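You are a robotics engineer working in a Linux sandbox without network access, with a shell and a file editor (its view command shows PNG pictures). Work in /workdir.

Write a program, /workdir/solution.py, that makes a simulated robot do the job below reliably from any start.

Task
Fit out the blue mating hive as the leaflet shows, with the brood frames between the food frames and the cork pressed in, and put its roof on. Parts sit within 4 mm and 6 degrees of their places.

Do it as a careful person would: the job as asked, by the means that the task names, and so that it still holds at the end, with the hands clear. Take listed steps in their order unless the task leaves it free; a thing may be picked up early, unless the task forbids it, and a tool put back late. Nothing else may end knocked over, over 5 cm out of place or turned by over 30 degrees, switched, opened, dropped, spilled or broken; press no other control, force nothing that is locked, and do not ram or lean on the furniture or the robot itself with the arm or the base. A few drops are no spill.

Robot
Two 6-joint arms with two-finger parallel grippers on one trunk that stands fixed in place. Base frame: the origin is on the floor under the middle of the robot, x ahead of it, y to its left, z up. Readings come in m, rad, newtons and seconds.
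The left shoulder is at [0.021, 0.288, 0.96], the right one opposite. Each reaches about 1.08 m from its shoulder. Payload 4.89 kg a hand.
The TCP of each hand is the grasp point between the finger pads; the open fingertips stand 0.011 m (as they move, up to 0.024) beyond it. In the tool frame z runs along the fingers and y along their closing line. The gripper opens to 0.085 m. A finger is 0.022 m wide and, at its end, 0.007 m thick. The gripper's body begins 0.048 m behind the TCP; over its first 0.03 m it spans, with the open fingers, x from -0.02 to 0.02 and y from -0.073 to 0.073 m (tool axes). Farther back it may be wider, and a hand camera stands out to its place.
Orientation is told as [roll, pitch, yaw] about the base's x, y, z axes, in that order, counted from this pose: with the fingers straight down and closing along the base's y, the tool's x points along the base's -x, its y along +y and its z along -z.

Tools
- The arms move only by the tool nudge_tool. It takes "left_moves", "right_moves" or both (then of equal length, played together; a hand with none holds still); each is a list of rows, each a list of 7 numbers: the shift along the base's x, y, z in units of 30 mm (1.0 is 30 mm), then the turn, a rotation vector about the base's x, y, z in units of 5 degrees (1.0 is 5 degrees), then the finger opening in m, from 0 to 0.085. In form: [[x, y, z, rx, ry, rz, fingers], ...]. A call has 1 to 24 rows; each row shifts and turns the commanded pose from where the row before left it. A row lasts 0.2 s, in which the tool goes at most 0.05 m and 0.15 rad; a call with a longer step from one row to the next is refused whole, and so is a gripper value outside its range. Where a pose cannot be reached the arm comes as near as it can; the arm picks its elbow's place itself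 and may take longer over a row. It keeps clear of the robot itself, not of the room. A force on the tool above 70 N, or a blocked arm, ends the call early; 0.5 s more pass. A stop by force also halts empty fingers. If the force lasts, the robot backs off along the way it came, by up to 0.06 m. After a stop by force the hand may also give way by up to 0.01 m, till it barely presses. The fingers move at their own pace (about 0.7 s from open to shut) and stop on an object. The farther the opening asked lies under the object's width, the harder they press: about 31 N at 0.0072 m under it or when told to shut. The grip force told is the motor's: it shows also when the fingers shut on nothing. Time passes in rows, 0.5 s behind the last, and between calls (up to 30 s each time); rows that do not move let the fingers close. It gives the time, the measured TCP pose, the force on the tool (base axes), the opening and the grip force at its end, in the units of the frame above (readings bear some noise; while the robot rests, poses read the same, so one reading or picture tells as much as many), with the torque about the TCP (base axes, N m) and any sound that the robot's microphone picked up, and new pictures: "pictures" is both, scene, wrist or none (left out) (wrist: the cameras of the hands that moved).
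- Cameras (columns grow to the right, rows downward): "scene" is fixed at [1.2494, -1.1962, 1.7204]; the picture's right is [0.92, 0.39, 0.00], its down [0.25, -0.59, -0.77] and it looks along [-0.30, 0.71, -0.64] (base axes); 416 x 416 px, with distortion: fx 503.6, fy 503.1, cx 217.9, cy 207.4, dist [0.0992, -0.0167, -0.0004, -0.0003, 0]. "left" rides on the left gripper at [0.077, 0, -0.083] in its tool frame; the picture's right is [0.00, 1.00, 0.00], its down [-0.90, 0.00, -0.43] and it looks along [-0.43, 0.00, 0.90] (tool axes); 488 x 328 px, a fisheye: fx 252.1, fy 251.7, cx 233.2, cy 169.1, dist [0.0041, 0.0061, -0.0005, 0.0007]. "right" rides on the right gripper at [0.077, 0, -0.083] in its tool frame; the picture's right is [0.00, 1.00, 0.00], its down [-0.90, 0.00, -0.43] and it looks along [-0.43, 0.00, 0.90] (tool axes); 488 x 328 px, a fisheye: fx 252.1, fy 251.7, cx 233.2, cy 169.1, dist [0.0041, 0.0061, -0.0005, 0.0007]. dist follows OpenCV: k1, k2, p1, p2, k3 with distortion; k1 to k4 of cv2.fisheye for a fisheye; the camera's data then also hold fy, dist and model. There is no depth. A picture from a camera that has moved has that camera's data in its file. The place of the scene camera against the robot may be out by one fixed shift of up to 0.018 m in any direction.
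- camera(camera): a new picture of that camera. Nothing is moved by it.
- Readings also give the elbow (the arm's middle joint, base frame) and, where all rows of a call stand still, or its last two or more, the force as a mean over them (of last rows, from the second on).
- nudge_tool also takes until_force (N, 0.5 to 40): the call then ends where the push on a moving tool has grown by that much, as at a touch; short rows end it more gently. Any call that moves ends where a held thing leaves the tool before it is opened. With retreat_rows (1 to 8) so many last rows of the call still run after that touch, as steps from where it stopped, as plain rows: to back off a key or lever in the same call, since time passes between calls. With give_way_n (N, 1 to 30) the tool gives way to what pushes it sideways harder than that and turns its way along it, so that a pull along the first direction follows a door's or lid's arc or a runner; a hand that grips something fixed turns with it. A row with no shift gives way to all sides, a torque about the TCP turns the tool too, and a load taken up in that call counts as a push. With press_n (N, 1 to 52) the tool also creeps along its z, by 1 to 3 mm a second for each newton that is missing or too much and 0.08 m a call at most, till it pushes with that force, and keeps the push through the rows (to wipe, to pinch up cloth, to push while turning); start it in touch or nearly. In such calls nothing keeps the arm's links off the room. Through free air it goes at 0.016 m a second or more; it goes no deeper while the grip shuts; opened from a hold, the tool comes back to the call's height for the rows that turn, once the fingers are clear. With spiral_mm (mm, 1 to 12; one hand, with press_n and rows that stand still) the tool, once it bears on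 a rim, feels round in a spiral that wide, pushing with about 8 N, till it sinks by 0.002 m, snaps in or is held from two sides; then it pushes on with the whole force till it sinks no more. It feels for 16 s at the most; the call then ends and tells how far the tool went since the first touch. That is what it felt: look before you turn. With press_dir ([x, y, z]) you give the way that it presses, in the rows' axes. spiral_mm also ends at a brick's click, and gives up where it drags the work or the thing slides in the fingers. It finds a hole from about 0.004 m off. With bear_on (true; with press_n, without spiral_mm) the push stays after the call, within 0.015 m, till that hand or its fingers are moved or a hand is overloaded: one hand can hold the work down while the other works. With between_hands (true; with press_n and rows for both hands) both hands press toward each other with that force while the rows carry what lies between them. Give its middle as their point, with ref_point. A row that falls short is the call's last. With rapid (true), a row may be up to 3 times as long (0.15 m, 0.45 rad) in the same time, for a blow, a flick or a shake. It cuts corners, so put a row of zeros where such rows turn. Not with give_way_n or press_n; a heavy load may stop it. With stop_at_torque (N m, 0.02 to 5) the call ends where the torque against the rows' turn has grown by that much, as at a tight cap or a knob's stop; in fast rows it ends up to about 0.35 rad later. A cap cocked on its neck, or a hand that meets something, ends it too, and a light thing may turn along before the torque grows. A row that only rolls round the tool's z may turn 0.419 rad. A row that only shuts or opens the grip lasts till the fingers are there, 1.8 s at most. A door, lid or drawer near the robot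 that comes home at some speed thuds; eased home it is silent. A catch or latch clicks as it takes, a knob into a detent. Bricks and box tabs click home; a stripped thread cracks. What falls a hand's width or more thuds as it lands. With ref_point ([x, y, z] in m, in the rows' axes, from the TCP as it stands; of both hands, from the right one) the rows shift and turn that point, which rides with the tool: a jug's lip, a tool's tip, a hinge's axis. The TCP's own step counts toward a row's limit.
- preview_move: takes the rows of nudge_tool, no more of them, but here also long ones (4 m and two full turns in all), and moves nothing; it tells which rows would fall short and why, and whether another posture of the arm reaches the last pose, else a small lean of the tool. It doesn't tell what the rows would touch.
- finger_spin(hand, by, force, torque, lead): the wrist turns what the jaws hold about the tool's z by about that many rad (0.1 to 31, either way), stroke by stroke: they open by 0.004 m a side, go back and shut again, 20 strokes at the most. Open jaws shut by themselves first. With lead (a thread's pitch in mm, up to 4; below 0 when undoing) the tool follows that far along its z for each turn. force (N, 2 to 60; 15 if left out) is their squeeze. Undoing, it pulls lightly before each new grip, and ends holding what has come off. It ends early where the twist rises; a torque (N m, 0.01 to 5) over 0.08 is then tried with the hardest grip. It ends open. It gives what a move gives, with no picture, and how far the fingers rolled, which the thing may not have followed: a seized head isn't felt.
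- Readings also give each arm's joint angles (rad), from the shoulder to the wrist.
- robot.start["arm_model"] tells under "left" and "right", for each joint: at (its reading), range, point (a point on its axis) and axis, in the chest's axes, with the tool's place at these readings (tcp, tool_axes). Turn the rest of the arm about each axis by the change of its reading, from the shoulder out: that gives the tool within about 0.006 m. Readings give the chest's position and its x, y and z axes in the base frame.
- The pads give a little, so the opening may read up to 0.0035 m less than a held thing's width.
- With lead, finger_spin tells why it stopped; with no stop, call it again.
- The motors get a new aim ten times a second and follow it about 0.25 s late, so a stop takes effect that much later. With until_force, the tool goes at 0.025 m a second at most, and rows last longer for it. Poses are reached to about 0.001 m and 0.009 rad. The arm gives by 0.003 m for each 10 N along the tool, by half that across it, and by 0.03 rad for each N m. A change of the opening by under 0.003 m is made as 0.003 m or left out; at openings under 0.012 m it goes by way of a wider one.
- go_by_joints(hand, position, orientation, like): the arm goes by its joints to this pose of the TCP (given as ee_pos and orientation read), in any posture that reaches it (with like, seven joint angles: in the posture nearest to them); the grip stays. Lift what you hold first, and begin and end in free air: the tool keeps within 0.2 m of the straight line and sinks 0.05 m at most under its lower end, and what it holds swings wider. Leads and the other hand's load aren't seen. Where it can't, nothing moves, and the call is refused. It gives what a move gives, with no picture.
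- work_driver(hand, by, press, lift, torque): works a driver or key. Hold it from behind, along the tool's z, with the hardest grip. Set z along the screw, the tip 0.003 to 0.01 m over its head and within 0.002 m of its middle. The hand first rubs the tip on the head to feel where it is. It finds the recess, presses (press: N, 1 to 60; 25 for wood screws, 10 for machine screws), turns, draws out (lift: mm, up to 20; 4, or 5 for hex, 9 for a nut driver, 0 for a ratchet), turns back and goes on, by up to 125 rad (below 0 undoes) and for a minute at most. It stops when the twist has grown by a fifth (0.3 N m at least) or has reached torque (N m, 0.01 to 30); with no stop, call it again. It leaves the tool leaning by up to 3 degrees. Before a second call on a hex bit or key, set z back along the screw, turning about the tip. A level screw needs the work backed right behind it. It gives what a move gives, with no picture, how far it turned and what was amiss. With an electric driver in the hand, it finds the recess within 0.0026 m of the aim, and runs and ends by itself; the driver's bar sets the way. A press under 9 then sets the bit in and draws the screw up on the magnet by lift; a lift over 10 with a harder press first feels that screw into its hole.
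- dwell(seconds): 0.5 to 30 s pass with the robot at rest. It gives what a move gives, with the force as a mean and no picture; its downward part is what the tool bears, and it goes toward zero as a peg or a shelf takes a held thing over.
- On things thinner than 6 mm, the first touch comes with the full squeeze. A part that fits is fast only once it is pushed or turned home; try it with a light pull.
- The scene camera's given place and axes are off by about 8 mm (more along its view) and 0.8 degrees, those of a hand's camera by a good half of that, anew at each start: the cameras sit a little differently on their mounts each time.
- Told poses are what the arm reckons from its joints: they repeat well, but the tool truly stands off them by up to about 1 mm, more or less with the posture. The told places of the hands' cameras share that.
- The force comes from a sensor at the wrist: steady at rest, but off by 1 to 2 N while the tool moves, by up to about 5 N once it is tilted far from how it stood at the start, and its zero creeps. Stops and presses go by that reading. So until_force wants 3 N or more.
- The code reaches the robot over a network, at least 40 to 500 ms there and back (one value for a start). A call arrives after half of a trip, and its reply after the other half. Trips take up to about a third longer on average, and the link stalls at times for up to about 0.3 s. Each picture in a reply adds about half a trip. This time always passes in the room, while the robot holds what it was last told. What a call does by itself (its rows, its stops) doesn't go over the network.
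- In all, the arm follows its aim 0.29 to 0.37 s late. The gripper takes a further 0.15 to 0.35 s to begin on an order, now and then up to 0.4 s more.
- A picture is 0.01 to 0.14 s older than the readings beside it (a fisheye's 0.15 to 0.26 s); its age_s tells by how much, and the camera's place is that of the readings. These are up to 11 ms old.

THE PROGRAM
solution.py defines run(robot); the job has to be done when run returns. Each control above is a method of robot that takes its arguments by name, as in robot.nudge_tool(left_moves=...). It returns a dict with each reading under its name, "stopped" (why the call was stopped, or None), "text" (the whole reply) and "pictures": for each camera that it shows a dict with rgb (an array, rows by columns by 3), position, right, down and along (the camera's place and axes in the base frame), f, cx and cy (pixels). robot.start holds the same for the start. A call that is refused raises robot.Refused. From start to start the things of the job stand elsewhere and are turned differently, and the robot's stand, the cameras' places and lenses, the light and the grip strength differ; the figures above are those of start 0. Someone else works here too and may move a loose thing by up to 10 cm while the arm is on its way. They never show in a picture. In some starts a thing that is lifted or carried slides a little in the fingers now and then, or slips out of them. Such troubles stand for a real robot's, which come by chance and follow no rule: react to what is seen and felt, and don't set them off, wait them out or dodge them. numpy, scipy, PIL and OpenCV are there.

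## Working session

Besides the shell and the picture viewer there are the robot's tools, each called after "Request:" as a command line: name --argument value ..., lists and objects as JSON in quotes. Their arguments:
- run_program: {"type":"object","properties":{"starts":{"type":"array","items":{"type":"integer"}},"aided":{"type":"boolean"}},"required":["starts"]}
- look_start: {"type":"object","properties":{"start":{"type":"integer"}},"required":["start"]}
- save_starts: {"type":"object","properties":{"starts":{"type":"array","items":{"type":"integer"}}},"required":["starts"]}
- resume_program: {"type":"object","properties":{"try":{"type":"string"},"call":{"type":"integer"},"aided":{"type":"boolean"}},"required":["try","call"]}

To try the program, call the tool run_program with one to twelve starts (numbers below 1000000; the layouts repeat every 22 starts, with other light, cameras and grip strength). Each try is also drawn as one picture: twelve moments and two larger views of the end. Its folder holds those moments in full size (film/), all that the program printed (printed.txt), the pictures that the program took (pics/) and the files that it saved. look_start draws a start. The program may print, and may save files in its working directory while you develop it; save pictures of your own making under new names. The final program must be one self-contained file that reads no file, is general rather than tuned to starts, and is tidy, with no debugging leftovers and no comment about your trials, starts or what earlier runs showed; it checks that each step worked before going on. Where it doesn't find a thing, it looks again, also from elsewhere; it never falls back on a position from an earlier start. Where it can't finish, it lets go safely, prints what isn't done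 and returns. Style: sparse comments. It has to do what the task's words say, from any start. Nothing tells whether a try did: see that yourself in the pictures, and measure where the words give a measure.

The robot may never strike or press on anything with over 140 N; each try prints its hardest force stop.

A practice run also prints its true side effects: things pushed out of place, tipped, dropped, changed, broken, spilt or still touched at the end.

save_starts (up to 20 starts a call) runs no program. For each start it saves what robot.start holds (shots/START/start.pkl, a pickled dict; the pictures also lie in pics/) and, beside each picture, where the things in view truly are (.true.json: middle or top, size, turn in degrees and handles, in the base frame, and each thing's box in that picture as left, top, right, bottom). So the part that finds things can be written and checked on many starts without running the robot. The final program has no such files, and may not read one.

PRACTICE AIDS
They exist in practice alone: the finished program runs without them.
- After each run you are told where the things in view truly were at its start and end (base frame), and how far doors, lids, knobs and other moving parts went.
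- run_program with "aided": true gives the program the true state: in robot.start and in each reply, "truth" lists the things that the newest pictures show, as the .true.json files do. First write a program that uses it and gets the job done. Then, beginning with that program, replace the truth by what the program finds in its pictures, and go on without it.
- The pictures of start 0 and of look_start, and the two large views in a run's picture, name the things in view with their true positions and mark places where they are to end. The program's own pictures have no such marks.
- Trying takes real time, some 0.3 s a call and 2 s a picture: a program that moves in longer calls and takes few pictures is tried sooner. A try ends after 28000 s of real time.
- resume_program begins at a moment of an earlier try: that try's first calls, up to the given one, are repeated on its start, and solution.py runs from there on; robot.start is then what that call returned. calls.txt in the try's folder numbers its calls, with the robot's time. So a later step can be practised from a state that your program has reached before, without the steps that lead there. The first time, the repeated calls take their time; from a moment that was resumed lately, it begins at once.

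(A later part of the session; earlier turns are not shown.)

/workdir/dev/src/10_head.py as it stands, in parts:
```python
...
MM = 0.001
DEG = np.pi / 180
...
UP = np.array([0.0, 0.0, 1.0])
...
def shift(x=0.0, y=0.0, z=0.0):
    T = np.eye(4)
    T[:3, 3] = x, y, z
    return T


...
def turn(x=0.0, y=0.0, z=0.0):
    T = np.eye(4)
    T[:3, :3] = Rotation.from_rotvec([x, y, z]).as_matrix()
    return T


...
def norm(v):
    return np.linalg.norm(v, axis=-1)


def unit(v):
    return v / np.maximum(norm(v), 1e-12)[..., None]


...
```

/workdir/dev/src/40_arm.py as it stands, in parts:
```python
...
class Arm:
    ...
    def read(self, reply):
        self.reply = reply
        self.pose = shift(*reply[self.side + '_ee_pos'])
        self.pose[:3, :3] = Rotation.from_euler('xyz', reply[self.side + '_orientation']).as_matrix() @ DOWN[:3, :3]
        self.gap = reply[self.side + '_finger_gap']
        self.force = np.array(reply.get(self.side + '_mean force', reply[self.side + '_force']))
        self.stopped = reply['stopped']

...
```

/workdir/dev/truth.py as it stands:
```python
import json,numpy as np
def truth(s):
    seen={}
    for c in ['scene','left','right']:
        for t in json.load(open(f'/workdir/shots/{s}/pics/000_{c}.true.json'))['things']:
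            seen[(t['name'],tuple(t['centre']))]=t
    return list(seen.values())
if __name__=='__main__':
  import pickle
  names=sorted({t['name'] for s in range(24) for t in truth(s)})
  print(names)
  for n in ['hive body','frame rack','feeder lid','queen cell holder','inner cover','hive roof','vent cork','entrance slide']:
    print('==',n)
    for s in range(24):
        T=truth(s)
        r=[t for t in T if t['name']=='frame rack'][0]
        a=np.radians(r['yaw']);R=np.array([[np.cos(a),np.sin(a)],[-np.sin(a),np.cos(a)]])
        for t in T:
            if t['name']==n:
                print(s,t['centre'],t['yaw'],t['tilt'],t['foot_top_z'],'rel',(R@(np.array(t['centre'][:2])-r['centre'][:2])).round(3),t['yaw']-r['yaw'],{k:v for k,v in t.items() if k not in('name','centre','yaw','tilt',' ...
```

View /workdir/view/m.png

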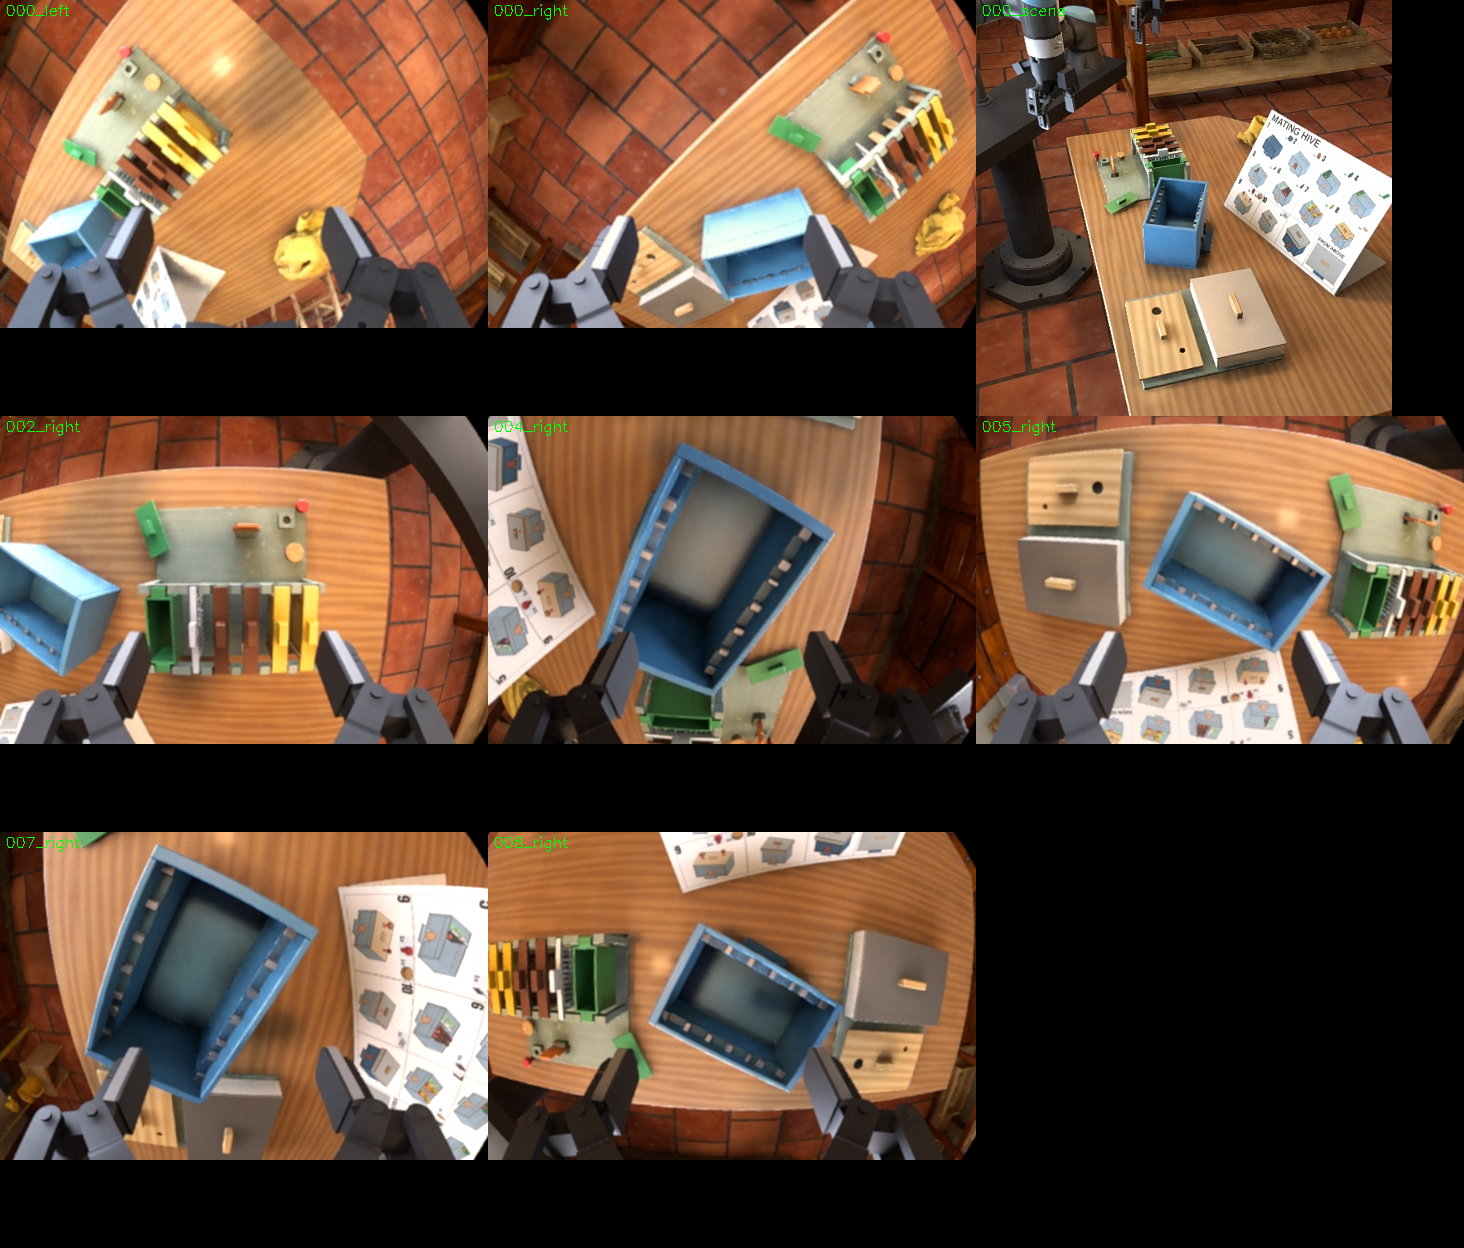

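Request:
run_program --starts '[121,122,123,124,125,126,127,128,129,130,131]' --aided true

```text
start 121: the program ran to its end; ended at 28 s after 8 calls; force stops 0; side effects: none; picture: runs/011_start121/film.png
truly, at the start (base frame, m): hive body middle [0.818, -0.24, 0.809], turned 49.0 degrees; frame feeder middle [0.758, -0.044, 0.813], turned -44.0 degrees; queen excluder middle [0.725, -0.012, 0.811], turned -44.0 degrees; food frame middle [0.616, 0.094, 0.814], turned -44.0 degrees; brood frame middle [0.672, 0.039, 0.814], turned -44.0 degrees; brood frame middle [0.7, 0.012, 0.814], turned -44.0 degrees; food frame middle [0.644, 0.067, 0.814], turned -44.0 degrees; feeder lid middle [0.677, -0.169, 0.764], turned 82.0 degrees; entrance slide middle [0.576, -0.063, 0.786], turned -44.0 degrees; inner cover middle [0.977, -0.449, 0.765], turned -39.0 degrees; queen cell holder middle [0.538, -0.066, 0.769], turned 81.0 degrees; hive roof middle [1.101, -0.347, 0.782], turned -39.0 degrees; vent cork middle [0.545, 0.017, 0.762], turned -44.0 degrees; frame rack middle [0.651, -0.017, 0.795], turned -44.0 degrees
truly, at the end (base frame, m): hive body middle [0.818, -0.24, 0.809], turned 49.0 degrees; frame feeder middle [0.758, -0.044, 0.813], turned -44.0 degrees; queen excluder middle [0.725, -0.012, 0.811], turned -44.0 degrees; food frame middle [0.616, 0.094, 0.814], turned -44.0 degrees; brood frame middle [0.672, 0.039, 0.814], turned -44.0 degrees; brood frame middle [0.7, 0.012, 0.814], turned -44.0 degrees; food frame middle [0.644, 0.067, 0.814], turned -44.0 degrees; feeder lid middle [0.677, -0.169, 0.764], turned 82.0 degrees; entrance slide middle [0.576, -0.063, 0.786], turned -44.0 degrees; inner cover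 middle [0.977, -0.449, 0.765], turned -39.0 degrees; queen cell holder middle [0.538, -0.066, 0.769], turned 81.0 degrees; hive roof middle [1.101, -0.347, 0.782], turned -39.0 degrees; vent cork middle [0.545, 0.017, 0.762], turned -44.0 degrees; roof board middle [1.032, -0.381, 0.749], turned -39.0 degrees
(np.float64(0.23120453462505575), np.float64(-0.20948283885441546), np.float64(-0.20948324567086515)) [-0.209, 0.264, 0.0, 1.543, 1.808, 1.571, -0.209] 0.13399437 0.42499143801030476 0.39203736825990565 0.0999845700000001 0.24210228
[ 0.121 -2.399  0.02 ] -2.398 [-0.5  0.7  0.6]
[ 0.027 -0.788  0.049] -0.789 [ 0.7 -0.3  0.2]
[0.088 0.826 0.1  ] 0.826 [0.1 0.4 0.5]
[0.146 2.354 0.04 ] 2.354 [-0.7  0.2  0.7]

start 122: the program ran to its end; ended at 28 s after 8 calls; force stops 0; side effects: none; picture: runs/011_start122/film.png
truly, at the start (base frame, m): hive body middle [0.718, -0.356, 0.809], turned 107.0 degrees; frame feeder middle [0.644, -0.146, 0.813], turned -42.0 degrees; queen excluder middle [0.61, -0.116, 0.811], turned -42.0 degrees; food frame middle [0.496, -0.015, 0.814], turned -42.0 degrees; brood frame middle [0.554, -0.067, 0.814], turned -42.0 degrees; brood frame middle [0.584, -0.092, 0.814], turned -42.0 degrees; food frame middle [0.525, -0.041, 0.814], turned -42.0 degrees; feeder lid middle [0.545, -0.248, 0.764], turned 165.0 degrees; entrance slide middle [0.464, -0.173, 0.786], turned -42.0 degrees; inner cover middle [0.946, -0.628, 0.765], turned -64.0 degrees; queen cell holder middle [0.489, -0.139, 0.769], turned 142.0 degrees; hive roof middle [1.096, -0.555, 0.782], turned -64.0 degrees; vent cork middle [0.429, -0.095, 0.762], turned -42.0 degrees; frame rack middle [0.537, -0.124, 0.795], turned -42.0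 degrees
truly, at the end (base frame, m): hive body middle [0.718, -0.356, 0.809], turned 107.0 degrees; frame feeder middle [0.644, -0.146, 0.813], turned -42.0 degrees; queen excluder middle [0.61, -0.116, 0.811], turned -42.0 degrees; food frame middle [0.496, -0.015, 0.814], turned -42.0 degrees; brood frame middle [0.554, -0.067, 0.814], turned -42.0 degrees; brood frame middle [0.584, -0.092, 0.814], turned -42.0 degrees; food frame middle [0.525, -0.041, 0.814], turned -42.0 degrees; feeder lid middle [0.545, -0.248, 0.764], turned 165.0 degrees; entrance slide middle [0.464, -0.173, 0.786], turned -42.0 degrees; inner cover middle [0.946, -0.628, 0.765], turned -64.0 degrees; queen cell holder middle [0.489, -0.139, 0.769], turned 142.0 degrees; hive roof middle [1.096, -0.555, 0.782], turned -64.0 degrees; vent cork middle [0.429, -0.095, 0.762], turned -42.0 degrees; roof board middle [1.025, -0.589, 0.749], turned -64.0 degrees
(np.float64(0.25944463261042006), np.float64(-0.47304332293436935), np.float64(-0.47304332293436935)) [-0.473, 0.002, 0.0, 1.642, 1.646, 1.571, -0.473] 0.13405378 0.425006638363379 0.3919673225865806 0.09996298000000003 0.24204521999999998
[ 0.232 -2.409 -0.157] -2.41 [ 0.2 -0.1  0.7]
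[ 0.133 -0.793 -0.12 ] -0.792 [-0.6 -0.1  0.7]
[ 0.199  0.836 -0.061] 0.834 [ 0.8  0.3 -1. ]
[ 0.249  2.337 -0.136] 2.339 [ 0.1 -0.7  1.1]

start 123: the program ran to its end; ended at 30 s after 8 calls; force stops 0; side effects: none; picture: runs/011_start123/film.png
truly, at the start (base frame, m): hive body middle [0.758, -0.367, 0.809], turned 48.0 degrees; frame feeder middle [0.651, -0.148, 0.813], turned -45.0 degrees; queen excluder middle [0.618, -0.116, 0.811], turned -45.0 degrees; food frame middle [0.511, -0.008, 0.814], turned -45.0 degrees; brood frame middle [0.566, -0.064, 0.814], turned -45.0 degrees; brood frame middle [0.593, -0.091, 0.814], turned -45.0 degrees; food frame middle [0.538, -0.036, 0.814], turned -45.0 degrees; feeder lid middle [0.504, -0.276, 0.763], turned -27.0 degrees; entrance slide middle [0.469, -0.165, 0.786], turned -45.0 degrees; inner cover middle [0.938, -0.676, 0.765], turned 136.0 degrees; queen cell holder middle [0.444, -0.218, 0.761], turned 127.0 degrees; hive roof middle [1.115, -0.553, 0.782], turned 171.0 degrees; vent cork middle [0.438, -0.085, 0.762], turned -45.0 degrees; frame rack middle [0.544, -0.12, 0.795], turned -45.0 degrees
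truly, at the end (base frame, m): hive body middle [0.758, -0.367, 0.809], turned 48.0 degrees; frame feeder middle [0.651, -0.148, 0.813], turned -45.0 degrees; queen excluder middle [0.618, -0.116, 0.811], turned -45.0 degrees; food frame middle [0.511, -0.008, 0.814], turned -45.0 degrees; brood frame middle [0.566, -0.064, 0.814], turned -45.0 degrees; brood frame middle [0.593, -0.091, 0.814], turned -45.0 degrees; food frame middle [0.538, -0.036, 0.814], turned -45.0 degrees; feeder lid middle [0.504, -0.276, 0.763], turned -27.0 degrees; entrance slide middle [0.469, -0.165, 0.786], turned -45.0 degrees; inner cover middle [0.938, -0.676, 0.765], turned 136.0 degrees; queen cell holder middle [0.444, -0.218, 0.761], turned 127.0 degrees; hive roof middle [1.115, -0.553, 0.782], turned 171.0 degrees; vent cork middle [0.438, -0.085, 0.762], turned -45.0 degrees; roof board middle [0.993, -0.57, 0.749], turned -41.0 degrees
(np.float64(0.3416612656267882), np.float64(-0.3981581697947491), np.float64(-0.39815816979474905)) [-0.4, -0.197, 0.0, 1.902, 1.707, 1.571, -0.4] 0.13398906 0.4249417801278 0.3920109367059805 0.09999834 0.24203067
[ 0.194 -2.403 -0.162] -2.403 [ 0.7 -0.6 -0.4]
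[ 0.098 -0.795 -0.128] -0.794 [-0.1 -0.1 -0. ]
[ 0.162  0.833 -0.073] 0.834 [ 0.1 -0.   0.2]
[ 0.217  2.345 -0.141] 2.346 [-1. -0.  0.]

start 124: the program ran to its end; ended at 29 s after 8 calls; force stops 0; side effects: none; picture: runs/011_start124/film.png
truly, at the start (base frame, m): hive body middle [0.838, -0.313, 0.809], turned 67.0 degrees; frame feeder middle [0.721, -0.148, 0.813], turned -45.0 degrees; queen excluder middle [0.689, -0.116, 0.811], turned -45.0 degrees; food frame middle [0.581, -0.008, 0.814], turned -45.0 degrees; brood frame middle [0.636, -0.064, 0.814], turned -45.0 degrees; brood frame middle [0.664, -0.091, 0.814], turned -45.0 degrees; food frame middle [0.609, -0.036, 0.814], turned -45.0 degrees; feeder lid middle [0.631, -0.247, 0.764], turned 168.0 degrees; entrance slide middle [0.54, -0.165, 0.786], turned -45.0 degrees; inner cover middle [0.989, -0.638, 0.765], turned -45.0 degrees; queen cell holder middle [0.433, -0.103, 0.753], turned 36.0 degrees; hive roof middle [1.107, -0.522, 0.782], turned -45.0 degrees; vent cork middle [0.509, -0.085, 0.762], turned -45.0 degrees; frame rack middle [0.615, -0.12, 0.795], turned -45.0 degrees
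truly, at the end (base frame, m): hive body middle [0.838, -0.313, 0.809], turned 67.0 degrees; frame feeder middle [0.721, -0.148, 0.813], turned -45.0 degrees; queen excluder middle [0.689, -0.116, 0.811], turned -45.0 degrees; food frame middle [0.581, -0.008, 0.814], turned -45.0 degrees; brood frame middle [0.636, -0.064, 0.814], turned -45.0 degrees; brood frame middle [0.664, -0.091, 0.814], turned -45.0 degrees; food frame middle [0.609, -0.036, 0.814], turned -45.0 degrees; feeder lid middle [0.631, -0.247, 0.764], turned 168.0 degrees; entrance slide middle [0.54, -0.165, 0.786], turned -45.0 degrees; inner cover middle [0.989, -0.638, 0.765], turned -45.0 degrees; queen cell holder middle [0.433, -0.103, 0.753], turned 36.0 degrees; hive roof middle [1.107, -0.522, 0.782], turned -45.0 degrees; vent cork middle [0.509, -0.085, 0.762], turned -45.0 degrees; roof board middle [1.052, -0.577, 0.749], turned -45.0 degrees
(np.float64(0.3578071568542554), np.float64(-0.2248408989751802), np.float64(-0.2248408989751802)) [-0.225, -0.103, 0.0, 1.95, 1.847, 1.571, -0.225] 0.13400736 0.42503151556932617 0.3919102259516127 0.09998931 0.24212662000000001
[ 0.112 -2.398 -0.077] -2.398 [ 0.9 -1.8 -0.9]
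[ 0.023 -0.789 -0.044] -0.789 [-0.9  0.7  0.5]
[0.083 0.824 0.002] 0.824 [-0.7 -0.9  0.8]
[ 0.138  2.35  -0.055] 2.351 [0.8 0.2 0. ]

start 125: the program ran to its end; ended at 28 s after 8 calls; force stops 0; side effects: none; picture: runs/011_start125/film.png
truly, at the start (base frame, m): hive body middle [0.817, -0.305, 0.809], turned -24.0 degrees; frame feeder middle [0.686, -0.184, 0.813], turned -45.0 degrees; queen excluder middle [0.653, -0.151, 0.811], turned -45.0 degrees; food frame middle [0.546, -0.044, 0.814], turned -45.0 degrees; brood frame middle [0.601, -0.099, 0.814], turned -45.0 degrees; brood frame middle [0.629, -0.126, 0.814], turned -45.0 degrees; food frame middle [0.573, -0.071, 0.814], turned -45.0 degrees; feeder lid middle [0.512, -0.29, 0.762], turned -39.0 degrees; entrance slide middle [0.504, -0.2, 0.786], turned -45.0 degrees; inner cover middle [0.889, -0.618, 0.765], turned -51.0 degrees; queen cell holder middle [0.422, -0.083, 0.761], turned -87.0 degrees; hive roof middle [1.018, -0.514, 0.782], turned -51.0 degrees; vent cork middle [0.474, -0.12, 0.762], turned -45.0 degrees; frame rack middle [0.58, -0.155, 0.795], turned -45.0 degrees; yellow t-shirt middle [0.866, 0.199, 0.777], its own corners (two of the hem, then the upper outer ends) [[0.845, 0.172, 0.747], [0.877, 0.186, 0.746], [0.97, 0.182, 0.746], [0.78, 0.251, 0.75]], the middle of its top edge [0.88, 0.245, 0.747], 19% lying open
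truly, at the end (base frame, m): hive body middle [0.817, -0.305, 0.809], turned -24.0 degrees; frame feeder middle [0.686, -0.184, 0.813], turned -45.0 degrees; queen excluder middle [0.653, -0.151, 0.811], turned -45.0 degrees; food frame middle [0.546, -0.044, 0.814], turned -45.0 degrees; brood frame middle [0.601, -0.099, 0.814], turned -45.0 degrees; brood frame middle [0.629, -0.126, 0.814], turned -45.0 degrees; food frame middle [0.573, -0.071, 0.814], turned -45.0 degrees; feeder lid middle [0.512, -0.29, 0.762], turned -39.0 degrees; entrance slide middle [0.504, -0.2, 0.786], turned -45.0 degrees; inner cover middle [0.889, -0.618, 0.765], turned -51.0 degrees; queen cell holder middle [0.422, -0.083, 0.761], turned -87.0 degrees; hive roof middle [1.018, -0.514, 0.782], turned -51.0 degrees; vent cork middle [0.474, -0.12, 0.762], turned -45.0 degrees; roof board middle [0.958, -0.563, 0.749], turned -51.0 degrees
(np.float64(0.2840874606728626), np.float64(-0.2848048508332751), np.float64(-0.285804850833275)) [-0.286, -0.086, 0.0, 1.723, 1.637, 1.571, -0.284] 0.13399027999999996 0.4249785048442489 0.3919981264799797 0.09997281000000002 0.24198928
[ 0.133 -2.397 -0.067] -2.396 [0.5 0.1 0.5]
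[ 0.04  -0.791 -0.037] -0.791 [ 0.5 -0.2  0.5]
[0.099 0.828 0.015] 0.827 [0.2 0.4 0.5]
[ 0.158  2.345 -0.047] 2.346 [0.  0.  0.9]

start 126: the program ran to its end; ended at 27 s after 8 calls; force stops 0; side effects: none; picture: runs/011_start126/film.png
truly, at the start (base frame, m): hive body middle [0.786, -0.298, 0.809], turned 112.0 degrees; frame feeder middle [0.721, -0.078, 0.813], turned -45.0 degrees; queen excluder middle [0.689, -0.045, 0.811], turned -45.0 degrees; food frame middle [0.581, 0.062, 0.814], turned -45.0 degrees; brood frame middle [0.636, 0.007, 0.814], turned -45.0 degrees; brood frame middle [0.664, -0.02, 0.814], turned -45.0 degrees; food frame middle [0.609, 0.035, 0.814], turned -45.0 degrees; feeder lid middle [0.622, -0.167, 0.764], turned 68.0 degrees; entrance slide middle [0.54, -0.094, 0.786], turned -45.0 degrees; inner cover middle [1.017, -0.582, 0.765], turned -34.0 degrees; queen cell holder middle [0.541, -0.184, 0.761], turned 154.0 degrees; hive roof middle [1.073, -0.389, 0.782], turned -43.0 degrees; vent cork middle [0.509, -0.014, 0.762], turned -45.0 degrees; frame rack middle [0.615, -0.049, 0.795], turned -45.0 degrees
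truly, at the end (base frame, m): hive body middle [0.786, -0.298, 0.809], turned 112.0 degrees; frame feeder middle [0.721, -0.078, 0.813], turned -45.0 degrees; queen excluder middle [0.689, -0.045, 0.811], turned -45.0 degrees; food frame middle [0.581, 0.062, 0.814], turned -45.0 degrees; brood frame middle [0.636, 0.007, 0.814], turned -45.0 degrees; brood frame middle [0.664, -0.02, 0.814], turned -45.0 degrees; food frame middle [0.609, 0.035, 0.814], turned -45.0 degrees; feeder lid middle [0.622, -0.167, 0.764], turned 68.0 degrees; entrance slide middle [0.54, -0.094, 0.786], turned -45.0 degrees; inner cover middle [1.017, -0.582, 0.765], turned -34.0 degrees; queen cell holder middle [0.541, -0.184, 0.761], turned 154.0 degrees; hive roof middle [1.073, -0.389, 0.782], turned -43.0 degrees; vent cork middle [0.509, -0.014, 0.762], turned -45.0 degrees; roof board middle [1.019, -0.446, 0.749], turned -43.0 degrees
(np.float64(0.33065090644735123), np.float64(-0.13202324780655067), np.float64(-0.1300232478065507)) [-0.129, -0.166, 0.0, 1.868, 1.703, 1.571, -0.133] 0.13394003999999998 0.42498850634872287 0.39201963096396486 0.10006151999999996 0.24209398
[ 0.163 -2.403 -0.059] -2.402 [-1.  -0.2  0.3]
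[ 0.066 -0.787 -0.029] -0.787 [0.7 0.2 0.8]
[0.13  0.826 0.025] 0.827 [-0.5 -0.  -0.7]
[ 0.184  2.35  -0.04 ] 2.351 [1.3 0.3 0.3]

start 127: the program ran to its end; ended at 27 s after 8 calls; force stops 0; side effects: none; picture: runs/011_start127/film.png
truly, at the start (base frame, m): hive body middle [0.747, -0.303, 0.809], turned 31.0 degrees; frame feeder middle [0.686, -0.113, 0.813], turned -45.0 degrees; queen excluder middle [0.653, -0.081, 0.811], turned -45.0 degrees; food frame middle [0.546, 0.027, 0.814], turned -45.0 degrees; brood frame middle [0.601, -0.028, 0.814], turned -45.0 degrees; brood frame middle [0.629, -0.056, 0.814], turned -45.0 degrees; food frame middle [0.573, -0.001, 0.814], turned -45.0 degrees; feeder lid middle [0.515, -0.215, 0.763], turned -53.0 degrees; entrance slide middle [0.504, -0.129, 0.786], turned -45.0 degrees; inner cover middle [0.882, -0.564, 0.765], turned 136.0 degrees; queen cell holder middle [0.693, 0.014, 0.761], turned -128.0 degrees; hive roof middle [1.04, -0.441, 0.782], turned -46.0 degrees; vent cork middle [0.474, -0.049, 0.762], turned -45.0 degrees; frame rack middle [0.58, -0.085, 0.795], turned -45.0 degrees
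truly, at the end (base frame, m): hive body middle [0.747, -0.303, 0.809], turned 31.0 degrees; frame feeder middle [0.686, -0.113, 0.813], turned -45.0 degrees; queen excluder middle [0.653, -0.081, 0.811], turned -45.0 degrees; food frame middle [0.546, 0.027, 0.814], turned -45.0 degrees; brood frame middle [0.601, -0.028, 0.814], turned -45.0 degrees; brood frame middle [0.629, -0.056, 0.814], turned -45.0 degrees; food frame middle [0.573, -0.001, 0.814], turned -45.0 degrees; feeder lid middle [0.515, -0.215, 0.763], turned -53.0 degrees; entrance slide middle [0.504, -0.129, 0.786], turned -45.0 degrees; inner cover middle [0.882, -0.564, 0.765], turned 136.0 degrees; queen cell holder middle [0.693, 0.014, 0.761], turned -128.0 degrees; hive roof middle [1.04, -0.441, 0.782], turned -46.0 degrees; vent cork middle [0.474, -0.049, 0.762], turned -45.0 degrees; roof board middle [0.984, -0.495, 0.749], turned -46.0 degrees
(np.float64(0.22653213424089869), np.float64(-0.41251246593421353), np.float64(-0.41251246593421353)) [-0.414, 0.145, 0.0, 1.529, 1.674, 1.571, -0.412] 0.13401564 0.4250222831809538 0.3920048515319554 0.10007946 0.24204873999999998
[ 0.198 -2.399 -0.071] -2.4 [-0.1 -0.5 -1. ]
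[ 0.101 -0.792 -0.037] -0.792 [-0.5 -0.  -0.1]
[0.164 0.827 0.017] 0.827 [ 0.8 -0.6  0.5]
[ 0.217  2.346 -0.049] 2.346 [-0.1 -0.1  1.1]

start 128: the program ran to its end; ended at 27 s after 8 calls; force stops 0; side effects: none; picture: runs/011_start128/film.png
truly, at the start (base frame, m): hive body middle [0.803, -0.426, 0.809], turned -26.0 degrees; frame feeder middle [0.721, -0.219, 0.813], turned -45.0 degrees; queen excluder middle [0.689, -0.187, 0.811], turned -45.0 degrees; food frame middle [0.581, -0.079, 0.814], turned -45.0 degrees; brood frame middle [0.636, -0.134, 0.814], turned -45.0 degrees; brood frame middle [0.664, -0.162, 0.814], turned -45.0 degrees; food frame middle [0.609, -0.107, 0.814], turned -45.0 degrees; feeder lid middle [0.6, -0.334, 0.764], turned 117.0 degrees; entrance slide middle [0.54, -0.235, 0.786], turned -45.0 degrees; inner cover middle [0.967, -0.671, 0.765], turned -41.0 degrees; queen cell holder middle [0.66, -0.025, 0.761], turned 102.0 degrees; hive roof middle [1.075, -0.546, 0.782], turned -41.0 degrees; vent cork middle [0.509, -0.136, 0.762], turned 150.0 degrees; frame rack middle [0.615, -0.191, 0.795], turned -45.0 degrees
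truly, at the end (base frame, m): hive body middle [0.803, -0.426, 0.809], turned -26.0 degrees; frame feeder middle [0.721, -0.219, 0.813], turned -45.0 degrees; queen excluder middle [0.689, -0.187, 0.811], turned -45.0 degrees; food frame middle [0.581, -0.079, 0.814], turned -45.0 degrees; brood frame middle [0.636, -0.134, 0.814], turned -45.0 degrees; brood frame middle [0.664, -0.162, 0.814], turned -45.0 degrees; food frame middle [0.609, -0.107, 0.814], turned -45.0 degrees; feeder lid middle [0.6, -0.334, 0.764], turned 117.0 degrees; entrance slide middle [0.54, -0.235, 0.786], turned -45.0 degrees; inner cover middle [0.967, -0.671, 0.765], turned -41.0 degrees; queen cell holder middle [0.66, -0.025, 0.761], turned 102.0 degrees; hive roof middle [1.075, -0.546, 0.782], turned -41.0 degrees; vent cork middle [0.509, -0.136, 0.762], turned 150.0 degrees; roof board middle [1.024, -0.605, 0.749], turned -41.0 degrees
(np.float64(0.31216909713034646), np.float64(-0.4162316057911599), np.float64(-0.41423160579116003)) [-0.414, -0.059, 0.0, 1.812, 1.754, 1.571, -0.415] 0.13401439999999998 0.4250437730716273 0.39199460741878606 0.10002651999999997 0.24204256000000002
[ 0.154 -2.392 -0.23 ] -2.393 [ 0.5  0.2 -0.3]
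[ 0.062 -0.79  -0.2  ] -0.789 [-1.2  0.1 -0. ]
[ 0.122  0.822 -0.148] 0.822 [ 0.9 -0.3 -0.2]
[ 0.178  2.353 -0.212] 2.354 [0.1 0.4 0. ]

start 129: the program ran to its end; ended at 27 s after 8 calls; force stops 0; side effects: none; picture: runs/011_start129/film.png
truly, at the start (base frame, m): hive body middle [0.82, -0.334, 0.809], turned 33.0 degrees; frame feeder middle [0.719, -0.166, 0.813], turned -46.0 degrees; queen excluder middle [0.687, -0.133, 0.811], turned -46.0 degrees; food frame middle [0.58, -0.025, 0.814], turned -46.0 degrees; brood frame middle [0.635, -0.08, 0.814], turned -46.0 degrees; brood frame middle [0.662, -0.108, 0.814], turned -46.0 degrees; food frame middle [0.607, -0.053, 0.814], turned -46.0 degrees; feeder lid middle [0.603, -0.298, 0.764], turned -87.0 degrees; entrance slide middle [0.537, -0.181, 0.786], turned -46.0 degrees; inner cover middle [0.95, -0.583, 0.765], turned -47.0 degrees; queen cell holder middle [0.785, -0.091, 0.761], turned -107.0 degrees; hive roof middle [1.083, -0.481, 0.782], turned -41.0 degrees; vent cork middle [0.502, -0.112, 0.762], turned 92.0 degrees; frame rack middle [0.613, -0.137, 0.795], turned -46.0 degrees
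truly, at the end (base frame, m): hive body middle [0.82, -0.334, 0.809], turned 33.0 degrees; frame feeder middle [0.719, -0.166, 0.813], turned -46.0 degrees; queen excluder middle [0.687, -0.133, 0.811], turned -46.0 degrees; food frame middle [0.58, -0.025, 0.814], turned -46.0 degrees; brood frame middle [0.635, -0.08, 0.814], turned -46.0 degrees; brood frame middle [0.662, -0.108, 0.814], turned -46.0 degrees; food frame middle [0.607, -0.053, 0.814], turned -46.0 degrees; feeder lid middle [0.603, -0.298, 0.764], turned -87.0 degrees; entrance slide middle [0.537, -0.181, 0.786], turned -46.0 degrees; inner cover middle [0.95, -0.583, 0.765], turned -47.0 degrees; queen cell holder middle [0.785, -0.091, 0.761], turned -107.0 degrees; hive roof middle [1.083, -0.481, 0.782], turned -41.0 degrees; vent cork middle [0.502, -0.112, 0.762], turned 92.0 degrees; roof board middle [1.032, -0.54, 0.749], turned -41.0 degrees; leaflet middle [1.084, -0.149, 0.878], turned -57.0 degrees
(np.float64(0.2285612790470486), np.float64(-0.3650174556062258), np.float64(-0.36501812250281684)) [-0.365, 0.08, 0.0, 1.536, 1.614, 1.571, -0.367] 0.13394535999999999 0.4250520410454025 0.3920655067114173 0.09996218000000004 0.24200187999999997
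[ 0.133 -2.4   -0.105] -2.4 [ 0.9 -0.8 -0.7]
[ 0.039 -0.788 -0.073] -0.789 [-0.3  0.2  0.1]
[ 0.104  0.823 -0.023] 0.824 [-0.4 -0.8  0.8]
[ 0.159  2.354 -0.085] 2.353 [ 0.8  0.3 -0.9]

start 130: the program ran to its end; ended at 27 s after 8 calls; force stops 0; side effects: none; picture: runs/011_start130/film.png
truly, at the start (base frame, m): hive body middle [0.81, -0.406, 0.809], turned 27.0 degrees; frame feeder middle [0.681, -0.19, 0.813], turned -43.0 degrees; queen excluder middle [0.647, -0.158, 0.811], turned -43.0 degrees; food frame middle [0.536, -0.055, 0.814], turned -43.0 degrees; brood frame middle [0.593, -0.108, 0.814], turned -43.0 degrees; brood frame middle [0.622, -0.134, 0.814], turned -43.0 degrees; food frame middle [0.565, -0.081, 0.814], turned -43.0 degrees; feeder lid middle [0.6, -0.27, 0.764], turned 138.0 degrees; entrance slide middle [0.5, -0.212, 0.786], turned -43.0 degrees; inner cover middle [0.932, -0.643, 0.765], turned 132.0 degrees; queen cell holder middle [0.562, -0.216, 0.769], turned 61.0 degrees; hive roof middle [1.093, -0.55, 0.782], turned -57.0 degrees; vent cork middle [0.467, -0.133, 0.762], turned -43.0 degrees; frame rack middle [0.574, -0.165, 0.795], turned -43.0 degrees
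truly, at the end (base frame, m): hive body middle [0.81, -0.406, 0.809], turned 27.0 degrees; frame feeder middle [0.681, -0.19, 0.813], turned -43.0 degrees; queen excluder middle [0.647, -0.158, 0.811], turned -43.0 degrees; food frame middle [0.536, -0.055, 0.814], turned -43.0 degrees; brood frame middle [0.593, -0.108, 0.814], turned -43.0 degrees; brood frame middle [0.622, -0.134, 0.814], turned -43.0 degrees; food frame middle [0.565, -0.081, 0.814], turned -43.0 degrees; feeder lid middle [0.6, -0.27, 0.764], turned 138.0 degrees; entrance slide middle [0.5, -0.212, 0.786], turned -43.0 degrees; inner cover middle [0.932, -0.643, 0.765], turned 132.0 degrees; queen cell holder middle [0.562, -0.216, 0.769], turned 61.0 degrees; hive roof middle [1.093, -0.55, 0.782], turned -57.0 degrees; vent cork middle [0.467, -0.133, 0.762], turned -43.0 degrees; roof board middle [1.028, -0.593, 0.749], turned -57.0 degrees
(np.float64(0.358297288101241), np.float64(-0.44930777076185413), np.float64(-0.44930796637830867)) [-0.45, -0.405, 0.0, 1.953, 1.55, 1.571, -0.45] 0.13397055999999996 0.42496063190723815 0.39198091058848306 0.09997587999999999 0.24202222
[ 0.148 -2.402 -0.206] -2.402 [ 0.3 -1.2  0.3]
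[ 0.053 -0.789 -0.172] -0.789 [-0.1  0.3  0.4]
[ 0.116  0.824 -0.12 ] 0.824 [-0.8 -0.   0.8]
[ 0.171  2.357 -0.182] 2.356 [ 0.2  0.1 -1. ]

start 131: the program ran to its end; ended at 27 s after 8 calls; force stops 0; side effects: none; picture: runs/011_start131/film.png
truly, at the start (base frame, m): hive body middle [0.846, -0.29, 0.809], turned 29.0 degrees; frame feeder middle [0.675, -0.11, 0.813], turned -42.0 degrees; queen excluder middle [0.641, -0.08, 0.811], turned -42.0 degrees; food frame middle [0.527, 0.022, 0.814], turned -42.0 degrees; brood frame middle [0.586, -0.03, 0.814], turned -42.0 degrees; brood frame middle [0.615, -0.056, 0.814], turned -42.0 degrees; food frame middle [0.556, -0.004, 0.814], turned -42.0 degrees; feeder lid middle [0.569, -0.181, 0.764], turned -38.0 degrees; entrance slide middle [0.494, -0.137, 0.786], turned -42.0 degrees; inner cover middle [0.938, -0.594, 0.765], turned -51.0 degrees; queen cell holder middle [0.666, 0.038, 0.761], turned -143.0 degrees; hive roof middle [1.059, -0.465, 0.782], turned -53.0 degrees; vent cork middle [0.46, -0.058, 0.762], turned -42.0 degrees; frame rack middle [0.567, -0.088, 0.795], turned -42.0 degrees
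truly, at the end (base frame, m): hive body middle [0.846, -0.29, 0.809], turned 29.0 degrees; frame feeder middle [0.675, -0.11, 0.813], turned -42.0 degrees; queen excluder middle [0.641, -0.08, 0.811], turned -42.0 degrees; food frame middle [0.527, 0.022, 0.814], turned -42.0 degrees; brood frame middle [0.586, -0.03, 0.814], turned -42.0 degrees; brood frame middle [0.615, -0.056, 0.814], turned -42.0 degrees; food frame middle [0.556, -0.004, 0.814], turned -42.0 degrees; feeder lid middle [0.569, -0.181, 0.764], turned -38.0 degrees; entrance slide middle [0.494, -0.137, 0.786], turned -42.0 degrees; inner cover middle [0.938, -0.594, 0.765], turned -51.0 degrees; queen cell holder middle [0.666, 0.038, 0.761], turned -143.0 degrees; hive roof middle [1.059, -0.465, 0.782], turned -53.0 degrees; vent cork middle [0.46, -0.058, 0.762], turned -42.0 degrees; roof board middle [1.007, -0.539, 0.749], turned -51.0 degrees
(np.float64(0.3251086644611504), np.float64(-0.15484218700893143), np.float64(-0.15484218700893143)) [-0.155, -0.009, 0.0, 1.852, 1.843, 1.571, -0.155] 0.13400615 0.42501664180277987 0.3919953173685688 0.09995035000000006 0.24205685000000002
[ 0.102 -2.402 -0.046] -2.402 [ 1.  -0.5 -0. ]
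[ 0.012 -0.786 -0.014] -0.785 [-0.8  1.  -0. ]
[0.071 0.823 0.032] 0.822 [ 0.  -0.4  0.4]
[ 0.129  2.352 -0.023] 2.351 [-0.5  0.8  0.3]
```

```bash
cd /workdir && cat > dev/src/20_models.py <<'EOF'


# ---------------------------------------------------------------- shapes (given in mm)

def box(x0, x1, y0, y1, z0, z1, colour):
    outline = np.array([[x0, y0], [x1, y0], [x1, y1], [x0, y1]], float)
    return np.c_[outline, [z0] * 4] * MM, np.c_[outline, [z1] * 4] * MM, colour


def block(width, length, z0, z1, colour, x=0, y=0):
    return box(x - width / 2, x + width / 2, y - length / 2, y + length / 2, z0, z1, colour)


def cone(d0, d1, z0, z1, colour, x=0, y=0, sides=24):
    angle = np.arange(sides) * 2 * np.pi / sides
    ring = np.c_[np.cos(angle), np.sin(angle)] / (1 + np.cos(np.pi / sides))
    return (np.c_[ring * d0 + [x, y], [z0] * sides] * MM, np.c_[ring * d1 + [x, y], [z1] * sides] * MM, colour)


def spread(length, pitch):
    n = max(1, round(length / pitch))
    return (np.arange(n)[:, None] + 0.5) / n


class Shape:
    """Convex solids, with points on their edges and faces. Holes are (x, y, z, diameter) in a top face."""

    def __init__(self, solids, holes=(), pitch=3.0, round_=False):
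        self.round = round_
        pitch *= MM
        planes, edges, skin = [], [], []
        for low, high, colour in solids:
            low2, high2 = np.roll(low, -1, 0), np.roll(high, -1, 0)
            sides = unit(np.cross(low2 - low, high - low))
            planes.append(np.r_[np.c_[sides, (sides * low).sum(1)], [[0, 0, -1, -low[0, 2]], [0, 0, 1, high[0, 2]]]])
            code = list(COLOURS).index(colour)
            faces = [(a, b, d, c, n) for a, b, c, d, n in zip(low, low2, high2, high, sides)]
            for ring, n in ((low, -UP), (high, UP)):
                middle = ring.mean(0)
                faces += ([(*ring[[0, 1, 3, 2]], n)] if len(ring) == 4 else
                          [(middle, middle, a, b, n) for a, b in zip(ring, np.roll(ring, -1, 0))])
            for a, b, c, d, n in faces:
                for t in spread(norm(c - a), 2 * pitch):
                    p, q = a + t * (c - a), b + t * (d - b)
                    skin += [[*point, *n, code] for point in p + spread(norm(q - p), 2 * pitch) * (q - p)]
            for i, n in enumerate(sides):
                for a, b, m in ((low[i], low2[i], -UP), (high[i], high2[i], UP), (low[i], high[i], sides[i - 1])):
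                    edges += [[*p, *unit(b - a), *n, *m, code] for p in a + spread(norm(b - a), pitch) * (b - a)]
        most = max(map(len, planes))
        self.planes = np.array([np.resize(p, (most, 4)) for p in planes])
        self.corners = np.concatenate([np.r_[low, high] for low, high, _ in solids])

        edges, skin = np.array(edges), np.array(skin)
        n, m = edges[:, 6:9], edges[:, 9:12]
        buried = np.any([self.distance(edges[:, :3] + 0.2 * MM * unit(d)) < 0 for d in (n + m, n - m, m - n)], 0)
        edges, skin = edges[~buried], skin[self.distance(skin[:, :3] + 0.2 * MM * skin[:, 3:6]) > 0]
        for x, y, z, diameter in holes:
            middle = np.array([x, y, z]) * MM
            out = np.array([[np.cos(a), np.sin(a), 0] for a in np.arange(24) * np.pi / 12])
            edges = np.r_[edges, [[*(middle + r * diameter * MM / 2), *np.cross(UP, r), *-r, *UP, code] for r in out]]
            skin = skin[norm((skin[:, :3] - middle)[:, :2]) > diameter * MM / 2 + pitch]
        self.edges, self.skin = edges, skin

    def distance(self, points):
        """Distance from the solids, never overstated; below zero inside."""
        return (np.tensordot(points, self.planes[..., :3], (-1, -1)) - self.planes[..., 3]).max(-1).min(-1)

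    def hides(self, eye, points):
        """Which points lie behind the solids as seen from the eye."""
        room = self.planes[..., 3] - self.planes[..., :3] @ eye
        rate = np.tensordot(points - eye, self.planes[..., :3], (-1, -1))
        reach = room / np.where(rate == 0, 1e-12, rate)
        enter = np.where(rate < 0, reach, 0).max(-1)
        leave = np.where(rate >= 0, reach, 1).min(-1)
        return ((leave - enter) * norm(points - eye)[:, None] > 0.3 * MM).any(-1)


# Hue in degrees with its spread, and the range of saturation.
COLOURS = {'blue': (208, 22, 0.2, 1.0), 'green': (125, 30, 0.25, 1.0), 'yellow': (46, 9, 0.5, 1.0),
           'brown': (16, 8, 0.5, 0.9), 'orange': (21, 9, 0.6, 1.0), 'red': (2, 9, 0.5, 1.0),
           'wood': (32, 8, 0.25, 0.55), 'cork': (31, 8, 0.35, 0.7), 'grey': (0, 999, 0.0, 0.3)}

BOARD, RIM, LEDGE, RAIL = 8, 128, 95, 93
BOTH = (-1, 1)


def frame_shape(colour, bar=20, tab=12, sheet=20, drop=74):
    return Shape([block(bar, 118, 0, 9, colour), block(tab, 30, 9, 26, colour), block(sheet, 90, -drop, 0, colour)])


HIVE = Shape([block(10, 132, 0, RIM, 'blue', x=97 * s) for s in BOTH]
             + [block(184, 6, 0, RIM, 'blue', y=63 * s) for s in BOTH]
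             + [block(184, 12, 0, LEDGE, 'blue', y=54 * s) for s in BOTH]
             + [block(184, 96, 0, 8, 'blue'), block(80, 26, 0, 8, 'blue', y=-79)]
             + [block(6, 5.5, 8, 42, 'blue', x=24 * s, y=-68.75) for s in BOTH]
             + [block(12, 3, 8, 42, 'blue', x=21 * s, y=-73) for s in BOTH]
             + [block(width, 12, LEDGE, 103, 'grey', x=x, y=54 * s) for s in BOTH for x, width in
                ((-86.5, 8), (-54.5, 8), (-36, 5), (-6.5, 7), (23.5, 7), (53.5, 7), (83.5, 7))], pitch=4)
RACK = Shape([block(240, 250, 0, BOARD, 'grey', x=2.5), block(33, 16, BOARD, 20, 'grey', x=-21.5, y=-85),
              block(25, 25, BOARD, 25, 'grey', x=-85, y=-103)]
             + [block(240, 13, 85, 100, 'grey', x=2.5, y=y) for y in (-1, 110)], pitch=6)
SLIDE = Shape([block(40, 4.5, 0, 50, 'orange'), block(28, 4.5, 50, 66, 'orange')], pitch=1.5)
FEEDER = Shape([block(3, 92, -59, 9, 'green', x=17.5 * s) for s in BOTH]
               + [block(32, 3, -59, 9, 'green', y=44.5 * s) for s in BOTH]
               + [block(20, 13, 0, 9, 'green', y=52.5 * s) for s in BOTH] + [block(32, 86, -59, -56, 'green')])
LID = Shape([block(38, 92, 0, 3, 'green'), block(12, 24, 3, 18, 'green'), block(30, 84, -5, 0, 'green')], pitch=2)
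EXCLUDER = frame_shape('grey', bar=8, tab=8, sheet=4, drop=79)
BROOD = frame_shape('brown')
FOOD = frame_shape('yellow')
COVER = Shape([block(204, 132, 0, 9, 'wood'), block(44, 14, 9, 25, 'wood')],
              holes=[(-58, 0, 9, 23), (56, 30, 9, 13)], pitch=4)
HOLDER = Shape([cone(20, 20, 0, 12, 'red'), cone(11.5, 11.5, -15, 0, 'red'), cone(8, 11.5, -20, -15, 'red')],
               pitch=1.5, round_=True)
CORK = Shape([cone(30, 30, 0, 11, 'cork'), cone(22, 22, -8, 0, 'cork')], pitch=1.5, round_=True)
ROOF = Shape([block(223, 151, 0, 38, 'grey'), block(58, 14, 38, 58, 'wood')], pitch=4)
EOF
cat > dev/show.py <<'EOF'
import sys,glob,json,importlib;sys.path.insert(0,'/workdir/dev');sys.path.insert(0,'/workdir')
import numpy as np,cv2
exec(open('/workdir/dev/src/10_head.py').read())
for f in sorted(glob.glob('/workdir/dev/src/[2-8]*.py')):exec(compile(open(f).read(),f,'exec'))
from cam import load
from truth import truth
def tile(ims,cols,out='/workdir/view/m.png'):
    H=max(i.shape[0] for i in ims);W=max(i.shape[1] for i in ims)
    rows=-(-len(ims)//cols);o=np.zeros((rows*H,cols*W,3),np.uint8)
    for k,i in enumerate(ims):o[k//cols*H:k//cols*H+i.shape[0],k%cols*W:k%cols*W+i.shape[1]]=i
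    cv2.imwrite(out,o)
SH={'hive body':HIVE,'frame feeder':FEEDER,'queen excluder':EXCLUDER,'food frame':FOOD,'brood frame':BROOD,'feeder lid':LID,'entrance slide':SLIDE,'inner cover':COVER,'queen cell holder':HOLDER,'hive roof':ROOF,'vent cork':CORK,'frame rack':RACK}
def tpose(t):
    s=SH[t['name']];c=(s.corners.max(0)+s.corners.min(0))/2
    if t['name']=='frame rack':c[:2]=0
    return shift(*t['centre'])@turn(z=t['yaw']*DEG)@shift(*-c)
EOF
python3 -c "
exec(open('dev/show.py').read())
for k,s in SH.items():print(k,len(s.edges),len(s.skin),s.planes.shape)
"; python3 - <<'EOF'
import cv2,sys
sys.path.insert(0,'/workdir/dev')
a=cv2.imread('/workdir/runs/010_start110/pics/007_right.png')[0:280,70:350]
b=cv2.imread('/workdir/runs/010_start110/pics/002_right.png')[70:270,120:340]
import numpy as np
a=cv2.resize(a,None,fx=2.5,fy=2.5,interpolation=cv2.INTER_CUBIC);b=cv2.resize(b,None,fx=3.5,fy=3.5,interpolation=cv2.INTER_CUBIC)
cv2.imwrite('/workdir/view/m.png',np.hstack([a,b]))
EOF
```

```text
hive body 974 3329 (26, 6, 4)
frame feeder 406 1190 (7, 6, 4)
queen excluder 378 574 (3, 6, 4)
food frame 364 687 (3, 6, 4)
brood frame 364 687 (3, 6, 4)
feeder lid 458 654 (3, 6, 4)
entrance slide 302 672 (2, 6, 4)
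inner cover 438 910 (2, 6, 4)
queen cell holder 648 384 (3, 26, 4)
hive roof 472 1594 (2, 6, 4)
vent cork 480 408 (2, 26, 4)
frame rack 738 1103 (5, 6, 4)
```

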